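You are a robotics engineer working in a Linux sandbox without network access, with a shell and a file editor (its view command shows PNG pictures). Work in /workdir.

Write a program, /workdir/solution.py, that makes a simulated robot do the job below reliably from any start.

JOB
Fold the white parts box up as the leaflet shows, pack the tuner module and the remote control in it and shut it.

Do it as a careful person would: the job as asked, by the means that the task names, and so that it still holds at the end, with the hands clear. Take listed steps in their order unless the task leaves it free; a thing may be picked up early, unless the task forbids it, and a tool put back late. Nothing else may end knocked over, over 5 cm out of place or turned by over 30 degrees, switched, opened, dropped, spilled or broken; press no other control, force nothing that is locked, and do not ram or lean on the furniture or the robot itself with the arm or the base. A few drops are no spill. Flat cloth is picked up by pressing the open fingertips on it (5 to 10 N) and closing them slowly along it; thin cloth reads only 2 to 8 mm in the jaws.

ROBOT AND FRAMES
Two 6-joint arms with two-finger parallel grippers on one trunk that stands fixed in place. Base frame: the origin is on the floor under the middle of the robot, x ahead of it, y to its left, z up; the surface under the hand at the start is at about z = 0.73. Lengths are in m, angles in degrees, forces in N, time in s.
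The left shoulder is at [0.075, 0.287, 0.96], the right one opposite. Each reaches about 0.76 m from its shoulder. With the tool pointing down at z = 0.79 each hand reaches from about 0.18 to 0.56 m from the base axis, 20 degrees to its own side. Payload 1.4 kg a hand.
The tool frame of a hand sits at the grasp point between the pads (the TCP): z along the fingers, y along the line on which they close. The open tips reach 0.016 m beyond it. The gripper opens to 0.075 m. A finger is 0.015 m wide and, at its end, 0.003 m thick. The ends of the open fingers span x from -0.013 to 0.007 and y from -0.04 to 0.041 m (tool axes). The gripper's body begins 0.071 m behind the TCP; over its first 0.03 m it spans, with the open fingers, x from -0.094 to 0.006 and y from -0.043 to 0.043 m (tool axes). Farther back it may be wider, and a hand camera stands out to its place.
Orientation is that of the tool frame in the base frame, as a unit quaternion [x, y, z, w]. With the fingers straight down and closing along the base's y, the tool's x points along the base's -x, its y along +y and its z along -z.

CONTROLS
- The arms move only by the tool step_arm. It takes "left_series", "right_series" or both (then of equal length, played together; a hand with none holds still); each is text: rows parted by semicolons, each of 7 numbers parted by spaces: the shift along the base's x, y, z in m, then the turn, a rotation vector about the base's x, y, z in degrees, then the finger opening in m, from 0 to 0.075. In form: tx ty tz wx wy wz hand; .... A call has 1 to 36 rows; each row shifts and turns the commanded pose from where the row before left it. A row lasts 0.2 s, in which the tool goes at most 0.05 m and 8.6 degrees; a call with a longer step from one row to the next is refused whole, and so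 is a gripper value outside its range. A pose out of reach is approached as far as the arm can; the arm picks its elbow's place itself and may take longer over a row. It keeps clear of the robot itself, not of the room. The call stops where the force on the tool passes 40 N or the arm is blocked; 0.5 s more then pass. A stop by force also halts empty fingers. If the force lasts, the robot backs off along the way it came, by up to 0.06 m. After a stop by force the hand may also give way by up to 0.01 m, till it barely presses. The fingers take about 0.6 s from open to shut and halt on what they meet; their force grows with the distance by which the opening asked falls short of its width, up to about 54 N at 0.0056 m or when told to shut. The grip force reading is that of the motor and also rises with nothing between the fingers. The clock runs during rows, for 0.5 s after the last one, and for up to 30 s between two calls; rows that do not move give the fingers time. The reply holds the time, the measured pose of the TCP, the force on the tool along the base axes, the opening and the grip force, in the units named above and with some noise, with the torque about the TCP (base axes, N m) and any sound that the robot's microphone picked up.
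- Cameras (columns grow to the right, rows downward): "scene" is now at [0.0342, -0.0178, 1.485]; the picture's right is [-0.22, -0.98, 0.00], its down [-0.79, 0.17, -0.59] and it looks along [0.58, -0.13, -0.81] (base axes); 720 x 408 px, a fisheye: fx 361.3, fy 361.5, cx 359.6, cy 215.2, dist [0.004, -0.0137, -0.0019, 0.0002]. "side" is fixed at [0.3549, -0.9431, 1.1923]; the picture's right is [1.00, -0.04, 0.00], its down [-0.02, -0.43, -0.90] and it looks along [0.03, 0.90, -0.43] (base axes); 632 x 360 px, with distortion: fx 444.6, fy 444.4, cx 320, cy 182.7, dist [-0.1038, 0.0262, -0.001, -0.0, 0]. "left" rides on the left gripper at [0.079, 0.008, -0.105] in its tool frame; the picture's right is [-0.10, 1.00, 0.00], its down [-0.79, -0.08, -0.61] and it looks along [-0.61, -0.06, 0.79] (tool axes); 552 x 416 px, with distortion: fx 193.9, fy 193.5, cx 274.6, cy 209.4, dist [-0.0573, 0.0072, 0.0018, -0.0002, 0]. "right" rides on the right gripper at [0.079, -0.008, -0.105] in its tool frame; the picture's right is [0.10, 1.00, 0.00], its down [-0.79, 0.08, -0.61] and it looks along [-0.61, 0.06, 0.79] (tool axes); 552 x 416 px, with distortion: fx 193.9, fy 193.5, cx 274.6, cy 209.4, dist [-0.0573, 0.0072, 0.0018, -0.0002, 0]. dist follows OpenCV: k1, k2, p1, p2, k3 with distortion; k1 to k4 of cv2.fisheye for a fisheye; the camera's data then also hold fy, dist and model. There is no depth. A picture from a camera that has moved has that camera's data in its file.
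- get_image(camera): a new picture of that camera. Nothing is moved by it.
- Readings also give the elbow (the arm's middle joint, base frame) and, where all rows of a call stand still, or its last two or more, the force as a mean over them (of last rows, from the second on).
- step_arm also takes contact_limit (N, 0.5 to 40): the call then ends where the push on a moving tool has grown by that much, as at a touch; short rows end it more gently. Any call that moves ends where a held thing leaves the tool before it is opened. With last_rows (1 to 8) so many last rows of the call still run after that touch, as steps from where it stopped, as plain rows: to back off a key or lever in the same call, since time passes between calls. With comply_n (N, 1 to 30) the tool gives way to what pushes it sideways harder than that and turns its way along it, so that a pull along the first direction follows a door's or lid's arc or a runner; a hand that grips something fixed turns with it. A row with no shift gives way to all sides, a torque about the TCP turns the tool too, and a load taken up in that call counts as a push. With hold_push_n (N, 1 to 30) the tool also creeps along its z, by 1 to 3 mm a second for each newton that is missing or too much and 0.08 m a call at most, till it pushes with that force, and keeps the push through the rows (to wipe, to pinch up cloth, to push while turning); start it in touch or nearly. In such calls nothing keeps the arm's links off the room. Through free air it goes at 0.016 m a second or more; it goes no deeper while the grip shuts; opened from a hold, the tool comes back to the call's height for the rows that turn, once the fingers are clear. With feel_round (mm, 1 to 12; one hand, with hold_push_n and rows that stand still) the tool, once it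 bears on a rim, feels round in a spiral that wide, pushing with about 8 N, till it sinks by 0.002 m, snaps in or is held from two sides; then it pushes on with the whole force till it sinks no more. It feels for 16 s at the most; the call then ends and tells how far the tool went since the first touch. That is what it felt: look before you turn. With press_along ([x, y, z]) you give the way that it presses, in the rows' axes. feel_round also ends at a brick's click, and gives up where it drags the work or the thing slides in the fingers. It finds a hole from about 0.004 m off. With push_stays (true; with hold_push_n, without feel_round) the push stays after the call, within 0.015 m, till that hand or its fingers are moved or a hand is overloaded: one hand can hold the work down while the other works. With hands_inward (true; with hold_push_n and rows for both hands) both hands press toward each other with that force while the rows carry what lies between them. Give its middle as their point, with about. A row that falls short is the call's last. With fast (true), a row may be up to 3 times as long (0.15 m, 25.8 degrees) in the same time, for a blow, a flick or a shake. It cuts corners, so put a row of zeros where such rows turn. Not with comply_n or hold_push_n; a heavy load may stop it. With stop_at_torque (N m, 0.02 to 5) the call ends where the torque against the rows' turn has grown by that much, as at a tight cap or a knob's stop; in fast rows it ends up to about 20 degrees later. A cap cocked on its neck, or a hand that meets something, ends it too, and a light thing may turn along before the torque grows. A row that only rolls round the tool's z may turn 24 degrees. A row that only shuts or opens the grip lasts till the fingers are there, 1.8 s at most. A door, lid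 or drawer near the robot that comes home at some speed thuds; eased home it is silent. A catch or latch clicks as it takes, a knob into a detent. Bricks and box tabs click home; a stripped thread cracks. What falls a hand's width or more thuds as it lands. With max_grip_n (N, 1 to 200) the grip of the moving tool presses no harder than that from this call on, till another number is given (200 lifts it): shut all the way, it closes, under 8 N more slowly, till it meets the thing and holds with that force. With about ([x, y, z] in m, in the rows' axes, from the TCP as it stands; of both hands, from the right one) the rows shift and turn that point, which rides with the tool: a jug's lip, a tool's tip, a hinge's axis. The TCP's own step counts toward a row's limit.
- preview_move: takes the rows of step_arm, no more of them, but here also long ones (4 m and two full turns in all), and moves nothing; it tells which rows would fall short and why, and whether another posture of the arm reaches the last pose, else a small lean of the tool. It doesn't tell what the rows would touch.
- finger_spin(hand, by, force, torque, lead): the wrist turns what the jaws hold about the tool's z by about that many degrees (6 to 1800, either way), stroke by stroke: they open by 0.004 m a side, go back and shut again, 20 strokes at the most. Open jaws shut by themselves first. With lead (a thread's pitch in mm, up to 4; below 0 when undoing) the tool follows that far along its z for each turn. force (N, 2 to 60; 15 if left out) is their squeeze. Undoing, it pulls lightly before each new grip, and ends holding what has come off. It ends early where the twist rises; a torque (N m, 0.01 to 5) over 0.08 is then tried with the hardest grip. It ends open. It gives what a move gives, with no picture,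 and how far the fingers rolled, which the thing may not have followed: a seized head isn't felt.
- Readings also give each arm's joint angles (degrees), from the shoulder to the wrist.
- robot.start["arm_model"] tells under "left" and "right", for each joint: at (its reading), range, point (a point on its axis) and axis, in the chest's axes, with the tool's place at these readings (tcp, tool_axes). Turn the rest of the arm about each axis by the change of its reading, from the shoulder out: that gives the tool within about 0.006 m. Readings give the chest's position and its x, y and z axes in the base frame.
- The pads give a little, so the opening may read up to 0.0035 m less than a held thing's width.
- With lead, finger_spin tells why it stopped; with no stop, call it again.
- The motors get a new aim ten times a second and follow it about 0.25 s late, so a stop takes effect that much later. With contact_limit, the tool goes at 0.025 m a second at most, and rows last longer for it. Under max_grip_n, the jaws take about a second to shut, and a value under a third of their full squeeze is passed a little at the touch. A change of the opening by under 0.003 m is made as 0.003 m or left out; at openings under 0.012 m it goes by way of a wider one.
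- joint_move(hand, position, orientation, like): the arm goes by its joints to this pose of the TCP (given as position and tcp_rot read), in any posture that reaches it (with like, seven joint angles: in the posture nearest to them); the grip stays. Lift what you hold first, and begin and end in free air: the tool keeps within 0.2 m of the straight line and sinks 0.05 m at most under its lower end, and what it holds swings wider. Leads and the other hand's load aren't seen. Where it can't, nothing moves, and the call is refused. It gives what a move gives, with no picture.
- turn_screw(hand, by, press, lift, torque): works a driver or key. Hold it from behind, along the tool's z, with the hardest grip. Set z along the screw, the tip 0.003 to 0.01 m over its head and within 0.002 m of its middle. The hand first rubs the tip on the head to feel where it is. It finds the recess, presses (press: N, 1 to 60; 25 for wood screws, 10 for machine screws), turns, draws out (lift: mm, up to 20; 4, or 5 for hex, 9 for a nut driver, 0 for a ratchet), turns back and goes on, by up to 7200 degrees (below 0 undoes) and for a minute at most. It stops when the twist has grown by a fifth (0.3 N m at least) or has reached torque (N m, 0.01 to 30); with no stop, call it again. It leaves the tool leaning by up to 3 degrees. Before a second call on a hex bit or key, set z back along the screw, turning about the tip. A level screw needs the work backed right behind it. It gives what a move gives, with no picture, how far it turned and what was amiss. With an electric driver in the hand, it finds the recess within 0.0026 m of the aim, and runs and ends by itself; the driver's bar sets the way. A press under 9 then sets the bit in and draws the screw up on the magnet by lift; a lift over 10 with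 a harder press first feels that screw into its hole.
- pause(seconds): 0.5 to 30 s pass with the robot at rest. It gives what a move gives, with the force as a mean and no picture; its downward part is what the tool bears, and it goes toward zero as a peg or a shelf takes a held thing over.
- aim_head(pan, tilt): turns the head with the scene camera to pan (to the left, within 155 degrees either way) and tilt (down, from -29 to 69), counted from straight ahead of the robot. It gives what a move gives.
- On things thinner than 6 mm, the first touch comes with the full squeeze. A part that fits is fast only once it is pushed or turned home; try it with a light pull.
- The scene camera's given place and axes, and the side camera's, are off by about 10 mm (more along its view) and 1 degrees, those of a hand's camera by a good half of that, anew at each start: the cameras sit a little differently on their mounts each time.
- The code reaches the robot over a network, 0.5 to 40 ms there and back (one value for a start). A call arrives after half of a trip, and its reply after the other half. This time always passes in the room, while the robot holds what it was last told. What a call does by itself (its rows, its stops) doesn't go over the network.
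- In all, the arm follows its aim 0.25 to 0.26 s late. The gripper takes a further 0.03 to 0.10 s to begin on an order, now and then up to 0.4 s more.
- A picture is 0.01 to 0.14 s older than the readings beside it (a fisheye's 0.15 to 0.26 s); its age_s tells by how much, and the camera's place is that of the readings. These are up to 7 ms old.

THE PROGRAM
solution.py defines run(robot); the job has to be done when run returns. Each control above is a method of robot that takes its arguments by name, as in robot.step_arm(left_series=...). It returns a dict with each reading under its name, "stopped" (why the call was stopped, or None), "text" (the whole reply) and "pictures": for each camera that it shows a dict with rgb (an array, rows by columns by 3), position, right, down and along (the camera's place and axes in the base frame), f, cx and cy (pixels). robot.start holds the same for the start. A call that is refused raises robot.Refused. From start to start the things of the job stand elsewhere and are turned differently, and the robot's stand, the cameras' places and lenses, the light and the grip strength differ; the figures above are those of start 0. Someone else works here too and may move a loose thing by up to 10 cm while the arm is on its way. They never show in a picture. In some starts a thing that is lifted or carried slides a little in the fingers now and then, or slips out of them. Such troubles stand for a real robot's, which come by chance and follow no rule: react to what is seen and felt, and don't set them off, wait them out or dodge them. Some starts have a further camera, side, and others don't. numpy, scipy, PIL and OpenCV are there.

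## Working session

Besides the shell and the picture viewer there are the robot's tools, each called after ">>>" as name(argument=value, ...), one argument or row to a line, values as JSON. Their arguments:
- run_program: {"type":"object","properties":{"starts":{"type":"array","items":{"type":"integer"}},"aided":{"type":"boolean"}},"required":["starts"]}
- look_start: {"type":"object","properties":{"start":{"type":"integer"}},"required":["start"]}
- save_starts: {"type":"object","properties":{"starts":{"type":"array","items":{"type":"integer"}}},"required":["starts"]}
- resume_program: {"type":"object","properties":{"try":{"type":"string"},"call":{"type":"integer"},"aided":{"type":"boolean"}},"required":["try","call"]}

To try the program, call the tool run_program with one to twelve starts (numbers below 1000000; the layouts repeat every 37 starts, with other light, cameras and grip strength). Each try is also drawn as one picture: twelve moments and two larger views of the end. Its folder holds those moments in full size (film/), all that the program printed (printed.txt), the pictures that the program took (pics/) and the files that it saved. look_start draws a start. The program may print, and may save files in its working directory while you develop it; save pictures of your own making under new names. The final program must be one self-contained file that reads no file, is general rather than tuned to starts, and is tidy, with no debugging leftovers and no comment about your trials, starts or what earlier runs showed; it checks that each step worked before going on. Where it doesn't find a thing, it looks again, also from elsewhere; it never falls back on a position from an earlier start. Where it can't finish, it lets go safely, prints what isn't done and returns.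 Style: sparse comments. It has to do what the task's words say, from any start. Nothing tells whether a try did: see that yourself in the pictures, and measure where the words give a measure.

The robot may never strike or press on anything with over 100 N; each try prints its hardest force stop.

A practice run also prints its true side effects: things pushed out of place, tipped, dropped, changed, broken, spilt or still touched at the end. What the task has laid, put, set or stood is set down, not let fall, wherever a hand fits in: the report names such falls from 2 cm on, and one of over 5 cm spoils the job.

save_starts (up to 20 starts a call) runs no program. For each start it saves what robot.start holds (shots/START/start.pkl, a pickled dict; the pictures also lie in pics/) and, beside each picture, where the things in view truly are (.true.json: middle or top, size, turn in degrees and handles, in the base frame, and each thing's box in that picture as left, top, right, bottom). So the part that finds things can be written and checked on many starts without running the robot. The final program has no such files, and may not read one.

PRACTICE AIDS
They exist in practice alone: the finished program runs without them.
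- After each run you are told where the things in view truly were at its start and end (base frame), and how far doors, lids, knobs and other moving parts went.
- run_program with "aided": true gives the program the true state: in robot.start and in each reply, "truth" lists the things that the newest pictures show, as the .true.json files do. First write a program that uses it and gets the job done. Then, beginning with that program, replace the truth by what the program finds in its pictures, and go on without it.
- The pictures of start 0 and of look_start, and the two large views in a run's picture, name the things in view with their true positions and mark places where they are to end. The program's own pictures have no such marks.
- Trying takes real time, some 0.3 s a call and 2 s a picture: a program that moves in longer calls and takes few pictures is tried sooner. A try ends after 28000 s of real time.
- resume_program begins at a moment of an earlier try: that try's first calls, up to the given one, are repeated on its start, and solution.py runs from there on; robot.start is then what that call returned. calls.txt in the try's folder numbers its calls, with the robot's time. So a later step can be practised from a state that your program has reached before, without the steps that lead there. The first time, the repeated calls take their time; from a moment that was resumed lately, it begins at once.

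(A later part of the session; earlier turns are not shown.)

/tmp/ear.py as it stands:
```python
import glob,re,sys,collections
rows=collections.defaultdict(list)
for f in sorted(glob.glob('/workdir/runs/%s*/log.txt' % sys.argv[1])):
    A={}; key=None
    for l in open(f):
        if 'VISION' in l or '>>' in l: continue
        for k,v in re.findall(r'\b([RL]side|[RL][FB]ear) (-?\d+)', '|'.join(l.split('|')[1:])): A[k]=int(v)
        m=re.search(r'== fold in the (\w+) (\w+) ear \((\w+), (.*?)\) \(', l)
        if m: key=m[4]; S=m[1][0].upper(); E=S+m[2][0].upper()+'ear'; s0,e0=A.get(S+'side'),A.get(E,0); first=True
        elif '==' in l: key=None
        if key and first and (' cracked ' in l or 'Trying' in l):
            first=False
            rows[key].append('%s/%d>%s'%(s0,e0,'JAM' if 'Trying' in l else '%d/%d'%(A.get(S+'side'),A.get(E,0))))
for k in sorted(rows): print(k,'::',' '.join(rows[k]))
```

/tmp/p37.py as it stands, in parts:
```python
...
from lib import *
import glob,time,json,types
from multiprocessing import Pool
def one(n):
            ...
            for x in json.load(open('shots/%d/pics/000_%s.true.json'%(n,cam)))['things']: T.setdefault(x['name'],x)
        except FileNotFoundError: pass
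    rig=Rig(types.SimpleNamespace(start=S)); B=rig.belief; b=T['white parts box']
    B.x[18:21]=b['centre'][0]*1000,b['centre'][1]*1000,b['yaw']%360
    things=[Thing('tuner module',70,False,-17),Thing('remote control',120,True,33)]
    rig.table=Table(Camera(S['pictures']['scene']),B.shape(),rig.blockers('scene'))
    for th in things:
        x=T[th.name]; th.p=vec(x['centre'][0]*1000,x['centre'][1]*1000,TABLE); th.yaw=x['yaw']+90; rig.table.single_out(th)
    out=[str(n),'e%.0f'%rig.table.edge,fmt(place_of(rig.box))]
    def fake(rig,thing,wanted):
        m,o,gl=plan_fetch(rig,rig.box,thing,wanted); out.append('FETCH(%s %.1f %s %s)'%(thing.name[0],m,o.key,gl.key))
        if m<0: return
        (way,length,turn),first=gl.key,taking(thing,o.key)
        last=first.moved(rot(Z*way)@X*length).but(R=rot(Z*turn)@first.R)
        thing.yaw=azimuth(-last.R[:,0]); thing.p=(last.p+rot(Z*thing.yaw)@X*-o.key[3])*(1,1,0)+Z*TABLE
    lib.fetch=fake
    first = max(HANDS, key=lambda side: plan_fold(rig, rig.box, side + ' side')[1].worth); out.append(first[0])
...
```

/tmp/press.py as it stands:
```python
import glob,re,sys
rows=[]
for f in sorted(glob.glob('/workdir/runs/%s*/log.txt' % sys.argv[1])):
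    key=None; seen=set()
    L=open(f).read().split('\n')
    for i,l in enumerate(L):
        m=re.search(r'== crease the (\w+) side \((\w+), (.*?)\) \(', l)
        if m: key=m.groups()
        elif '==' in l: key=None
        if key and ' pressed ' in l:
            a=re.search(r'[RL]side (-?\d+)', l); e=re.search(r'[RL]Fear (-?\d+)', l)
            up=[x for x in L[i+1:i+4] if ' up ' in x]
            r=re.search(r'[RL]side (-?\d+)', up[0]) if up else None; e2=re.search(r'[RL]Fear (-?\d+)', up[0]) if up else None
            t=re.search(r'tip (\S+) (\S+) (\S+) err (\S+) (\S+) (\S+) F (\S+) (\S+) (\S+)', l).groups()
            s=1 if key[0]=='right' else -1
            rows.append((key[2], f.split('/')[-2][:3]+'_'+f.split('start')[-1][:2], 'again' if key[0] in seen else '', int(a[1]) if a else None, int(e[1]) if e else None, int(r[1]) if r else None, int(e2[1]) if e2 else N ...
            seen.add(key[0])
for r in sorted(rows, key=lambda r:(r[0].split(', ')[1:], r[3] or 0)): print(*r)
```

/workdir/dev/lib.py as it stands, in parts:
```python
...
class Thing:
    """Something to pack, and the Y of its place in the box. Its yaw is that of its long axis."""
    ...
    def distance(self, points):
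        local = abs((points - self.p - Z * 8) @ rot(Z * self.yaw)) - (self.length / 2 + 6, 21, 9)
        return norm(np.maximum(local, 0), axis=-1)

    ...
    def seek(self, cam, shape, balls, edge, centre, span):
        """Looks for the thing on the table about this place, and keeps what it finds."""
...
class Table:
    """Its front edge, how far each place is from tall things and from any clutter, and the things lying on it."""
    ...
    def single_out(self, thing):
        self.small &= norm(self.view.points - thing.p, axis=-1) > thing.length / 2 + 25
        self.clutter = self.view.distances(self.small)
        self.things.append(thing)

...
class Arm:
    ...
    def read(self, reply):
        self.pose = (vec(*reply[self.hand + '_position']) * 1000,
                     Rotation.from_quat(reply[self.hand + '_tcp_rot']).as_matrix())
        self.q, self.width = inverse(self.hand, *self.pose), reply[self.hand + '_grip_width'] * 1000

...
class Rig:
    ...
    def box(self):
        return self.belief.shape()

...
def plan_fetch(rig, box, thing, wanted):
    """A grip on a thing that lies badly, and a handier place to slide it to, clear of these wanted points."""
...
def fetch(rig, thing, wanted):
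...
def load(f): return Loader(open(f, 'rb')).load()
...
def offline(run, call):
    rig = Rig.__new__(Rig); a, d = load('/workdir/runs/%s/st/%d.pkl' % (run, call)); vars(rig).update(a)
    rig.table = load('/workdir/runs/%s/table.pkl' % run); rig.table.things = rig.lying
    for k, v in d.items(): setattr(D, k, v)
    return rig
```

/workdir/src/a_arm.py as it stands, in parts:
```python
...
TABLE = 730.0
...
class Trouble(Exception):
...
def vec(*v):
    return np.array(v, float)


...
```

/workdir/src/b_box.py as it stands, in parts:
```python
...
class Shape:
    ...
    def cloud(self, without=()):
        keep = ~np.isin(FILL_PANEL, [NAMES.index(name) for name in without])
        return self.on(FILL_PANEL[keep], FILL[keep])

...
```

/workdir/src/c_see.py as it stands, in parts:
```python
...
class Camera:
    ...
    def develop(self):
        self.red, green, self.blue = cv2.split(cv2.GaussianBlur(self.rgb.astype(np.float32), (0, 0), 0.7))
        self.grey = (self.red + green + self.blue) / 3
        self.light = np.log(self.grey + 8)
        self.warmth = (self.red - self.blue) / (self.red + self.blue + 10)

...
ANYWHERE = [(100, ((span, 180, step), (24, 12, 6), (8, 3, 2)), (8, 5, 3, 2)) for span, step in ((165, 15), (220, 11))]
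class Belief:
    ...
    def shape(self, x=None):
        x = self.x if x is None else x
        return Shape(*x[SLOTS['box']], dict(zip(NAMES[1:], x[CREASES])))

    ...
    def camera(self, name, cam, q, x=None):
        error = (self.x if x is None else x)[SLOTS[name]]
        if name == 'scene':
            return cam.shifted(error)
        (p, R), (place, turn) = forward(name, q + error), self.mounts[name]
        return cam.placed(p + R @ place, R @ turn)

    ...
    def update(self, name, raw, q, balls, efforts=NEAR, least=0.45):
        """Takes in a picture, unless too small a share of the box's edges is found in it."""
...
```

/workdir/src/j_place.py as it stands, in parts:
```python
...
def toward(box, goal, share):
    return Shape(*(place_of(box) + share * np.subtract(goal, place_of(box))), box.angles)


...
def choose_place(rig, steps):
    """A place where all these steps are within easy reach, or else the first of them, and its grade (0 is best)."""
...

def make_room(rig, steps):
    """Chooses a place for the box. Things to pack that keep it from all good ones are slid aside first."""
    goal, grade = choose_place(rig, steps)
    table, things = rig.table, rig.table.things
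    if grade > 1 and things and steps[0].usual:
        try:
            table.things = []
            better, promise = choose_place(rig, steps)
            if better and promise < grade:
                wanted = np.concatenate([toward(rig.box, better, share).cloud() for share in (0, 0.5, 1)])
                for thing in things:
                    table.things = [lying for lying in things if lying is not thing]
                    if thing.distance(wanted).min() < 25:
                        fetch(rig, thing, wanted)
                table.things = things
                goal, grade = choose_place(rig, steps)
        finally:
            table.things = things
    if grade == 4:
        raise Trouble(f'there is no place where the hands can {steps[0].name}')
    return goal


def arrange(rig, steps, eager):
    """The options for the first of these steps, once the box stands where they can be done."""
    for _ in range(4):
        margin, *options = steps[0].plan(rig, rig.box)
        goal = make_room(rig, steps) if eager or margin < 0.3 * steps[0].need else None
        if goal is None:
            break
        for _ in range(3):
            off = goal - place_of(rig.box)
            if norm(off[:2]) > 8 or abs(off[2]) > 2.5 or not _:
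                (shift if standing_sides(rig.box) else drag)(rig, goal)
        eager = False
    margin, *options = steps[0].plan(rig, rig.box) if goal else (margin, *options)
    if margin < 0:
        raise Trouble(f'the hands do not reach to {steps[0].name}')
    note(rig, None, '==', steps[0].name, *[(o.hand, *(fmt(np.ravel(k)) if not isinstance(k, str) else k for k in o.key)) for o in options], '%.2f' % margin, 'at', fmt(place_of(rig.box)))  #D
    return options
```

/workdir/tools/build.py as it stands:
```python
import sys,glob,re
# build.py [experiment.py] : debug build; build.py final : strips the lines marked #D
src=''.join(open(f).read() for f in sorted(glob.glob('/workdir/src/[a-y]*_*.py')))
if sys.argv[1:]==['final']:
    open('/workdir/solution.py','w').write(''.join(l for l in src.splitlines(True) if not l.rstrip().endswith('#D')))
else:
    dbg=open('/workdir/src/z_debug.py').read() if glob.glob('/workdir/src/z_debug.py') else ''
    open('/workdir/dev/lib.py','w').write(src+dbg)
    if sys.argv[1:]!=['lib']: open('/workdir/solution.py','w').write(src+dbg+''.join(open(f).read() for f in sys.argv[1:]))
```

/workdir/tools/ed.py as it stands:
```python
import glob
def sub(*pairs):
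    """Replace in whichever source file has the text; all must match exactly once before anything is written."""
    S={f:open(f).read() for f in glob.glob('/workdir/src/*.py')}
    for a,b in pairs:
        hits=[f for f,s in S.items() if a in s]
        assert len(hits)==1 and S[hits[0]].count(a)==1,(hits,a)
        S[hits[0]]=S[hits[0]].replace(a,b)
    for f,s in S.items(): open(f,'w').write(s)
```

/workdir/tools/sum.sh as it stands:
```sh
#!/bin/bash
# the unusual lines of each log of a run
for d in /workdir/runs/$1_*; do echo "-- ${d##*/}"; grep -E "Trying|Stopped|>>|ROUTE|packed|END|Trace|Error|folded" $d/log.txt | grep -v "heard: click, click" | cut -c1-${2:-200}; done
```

```bash
cd /workdir; python - <<'EOF'
s=open('/tmp/p37.py').read()
s=s.replace("""    out=[str(n),'e%.0f'%rig.table.edge""","""    real=[d for d in sorted(glob.glob('runs/06[35]_*')+glob.glob('runs/07[5-9]_*')+glob.glob('runs/08*_*')) if int(d.split('start')[1])%37==n and os.path.exists(d+'/table.pkl') and os.path.exists(d+'/st/1.pkl')]
    if real:
        k=min(int(os.path.basename(f)[:-4]) for f in glob.glob(real[-1]+'/st/*.pkl') if int(os.path.basename(f)[:-4])>7)
        rig=offline(real[-1][5:],k); rig.failed=set(); B=rig.belief; things=list(rig.things); rig.table.things=list(things)
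        if len(rig.table.__dict__) and not hasattr(rig.table,'clutter'): print('?')
    out=[str(n)+'*'*bool(real),'e%.0f'%rig.table.edge""")
s=s.replace("import glob,","import os,glob,")
open('/tmp/p37.py','w').write(s)
EOF
OMP_NUM_THREADS=1 timeout 570 python /tmp/p37.py 5 9 13 23 1 6 12 34 2
```

```text
5* e260 449 106 165 l | [383 20 165] .9 1 | [398 20 179] .9 1 1 1 1 1 1.2 1 | 1.2 1 .7 1 1.1 | .2 .1 | .6 (0.6) .9 (0.9) 1 18s
9* e295 516 98 151 r | FETCH(t 0.4 (180, 20, 0, 0, 0) (150, 25, 25)) FETCH(r -0.7 (180, 35, 35, 40.0, -8) (330, 140, 25)) NOPLACE -1.1 1 | FETCH(r -1.6 (180, 35, 35, 40.0, -8) (300, 140, 25)) [488 95 193] .2 .5 1 1 1 FETCH(r -0.3 (180, 20, 0, 0, 0) (270, 140, 25)) NOPLACE -9.0 1.2 .4 | [398 145 179] .6 1 1 1 1 | FETCH(r 0.4 (180, 20, 0, 0, 0) (300, 140, 25)) [398 -5 179] .3 .2 | .6 (0.6) .9 (0.1) FETCH(r 0.4 (180, 35, -35, 0, 0) (150, 60, 25)) (0.9) 1 60s
13* e340 497 78 163 r | [443 -5 163] .7 1 | [398 -5 179] 1.1 1 1 1 1 1 .8 1 | [443 -5 179] .5 1 1 1 1.2 | .2 .1 | .6 (0.6) .9 (-1.6) FETCH(r 0.4 (180, 20, 0, 0, 8) (180, 140, -25)) (0.9) 1 20s
23 e175 325 -8 342 r | 1.2 1 | NOPLACE -1.1 .2 1 1 NOPLACE -9.0 [368 -20 347] 1 .4 1 | [353 -45 347] 1 1 .4 1 1 | .5 [353 -45 361] .1 | [398 30 361] .6 (-3.4) FETCH(t 0.2 (0, 20, -35, 0, 8) (30, 60, 0)) (0.5) .9 (0.9) 1 46s
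1* e195 407 189 144 l | 1.2 1 | [413 145 179] .5 1 1 .4 1 1 1.2 .7 | [398 145 172] 1.1 1 .6 .9 .6 | FETCH(r 0.4 (180, 20, 0, 0, 0) (300, 140, 25)) [398 -5 179] .3 .2 | .6 (0.6) .9 (0.9) 1 59s
6* e255 516 199 152 r | [398 120 152] .5 1 | [398 170 172] 1.2 1 1 1 1 1 1.2 .6 | .7 1 1.2 1 1.2 | FETCH(r 0.2 (180, 20, 0, 0, 0) (270, 140, 25)) [398 -5 179] .3 .2 | .6 (0.6) .9 (0.9) 1 38s
12* e195 337 150 214 l | 1.2 1 | [398 145 179] .5 1 1 1 1 1 1.2 .9 | 1 1 .7 1 1.2 | FETCH(r 0.2 (180, 20, 0, 0, 0) (180, 100, 25)) [398 -5 179] .3 .2 | .6 (0.6) .9 (0.1) FETCH(r 0.4 (0, -10, 35, 0, 8) (330, 60, 25)) (0.1) FETCH(r 0.4 (180, 20, -20, 0, 0) (0, 100, 25)) (0.9) 1 53s
34* e195 307 5 333 r | 1.2 1 | [398 5 361] 1 1 .4 1 1 1 1 1 | 1.2 1 1 1 1.1 | [398 -20 361] .4 .1 | .6 (-5.1) FETCH(t 0.4 (180, -10, -35, 0, 0) (330, 140, 25)) (0.6) .9 (0.9) 1 21s
2* e205 373 96 135 l | 1.1 1 | [383 95 179] .8 1 1 1 .9 1 1.2 1 | 1.2 .9 .4 1 1.2 | .3 .1 | [398 -5 179] .6 (0.6) .9 (0.9) 1 22s
```

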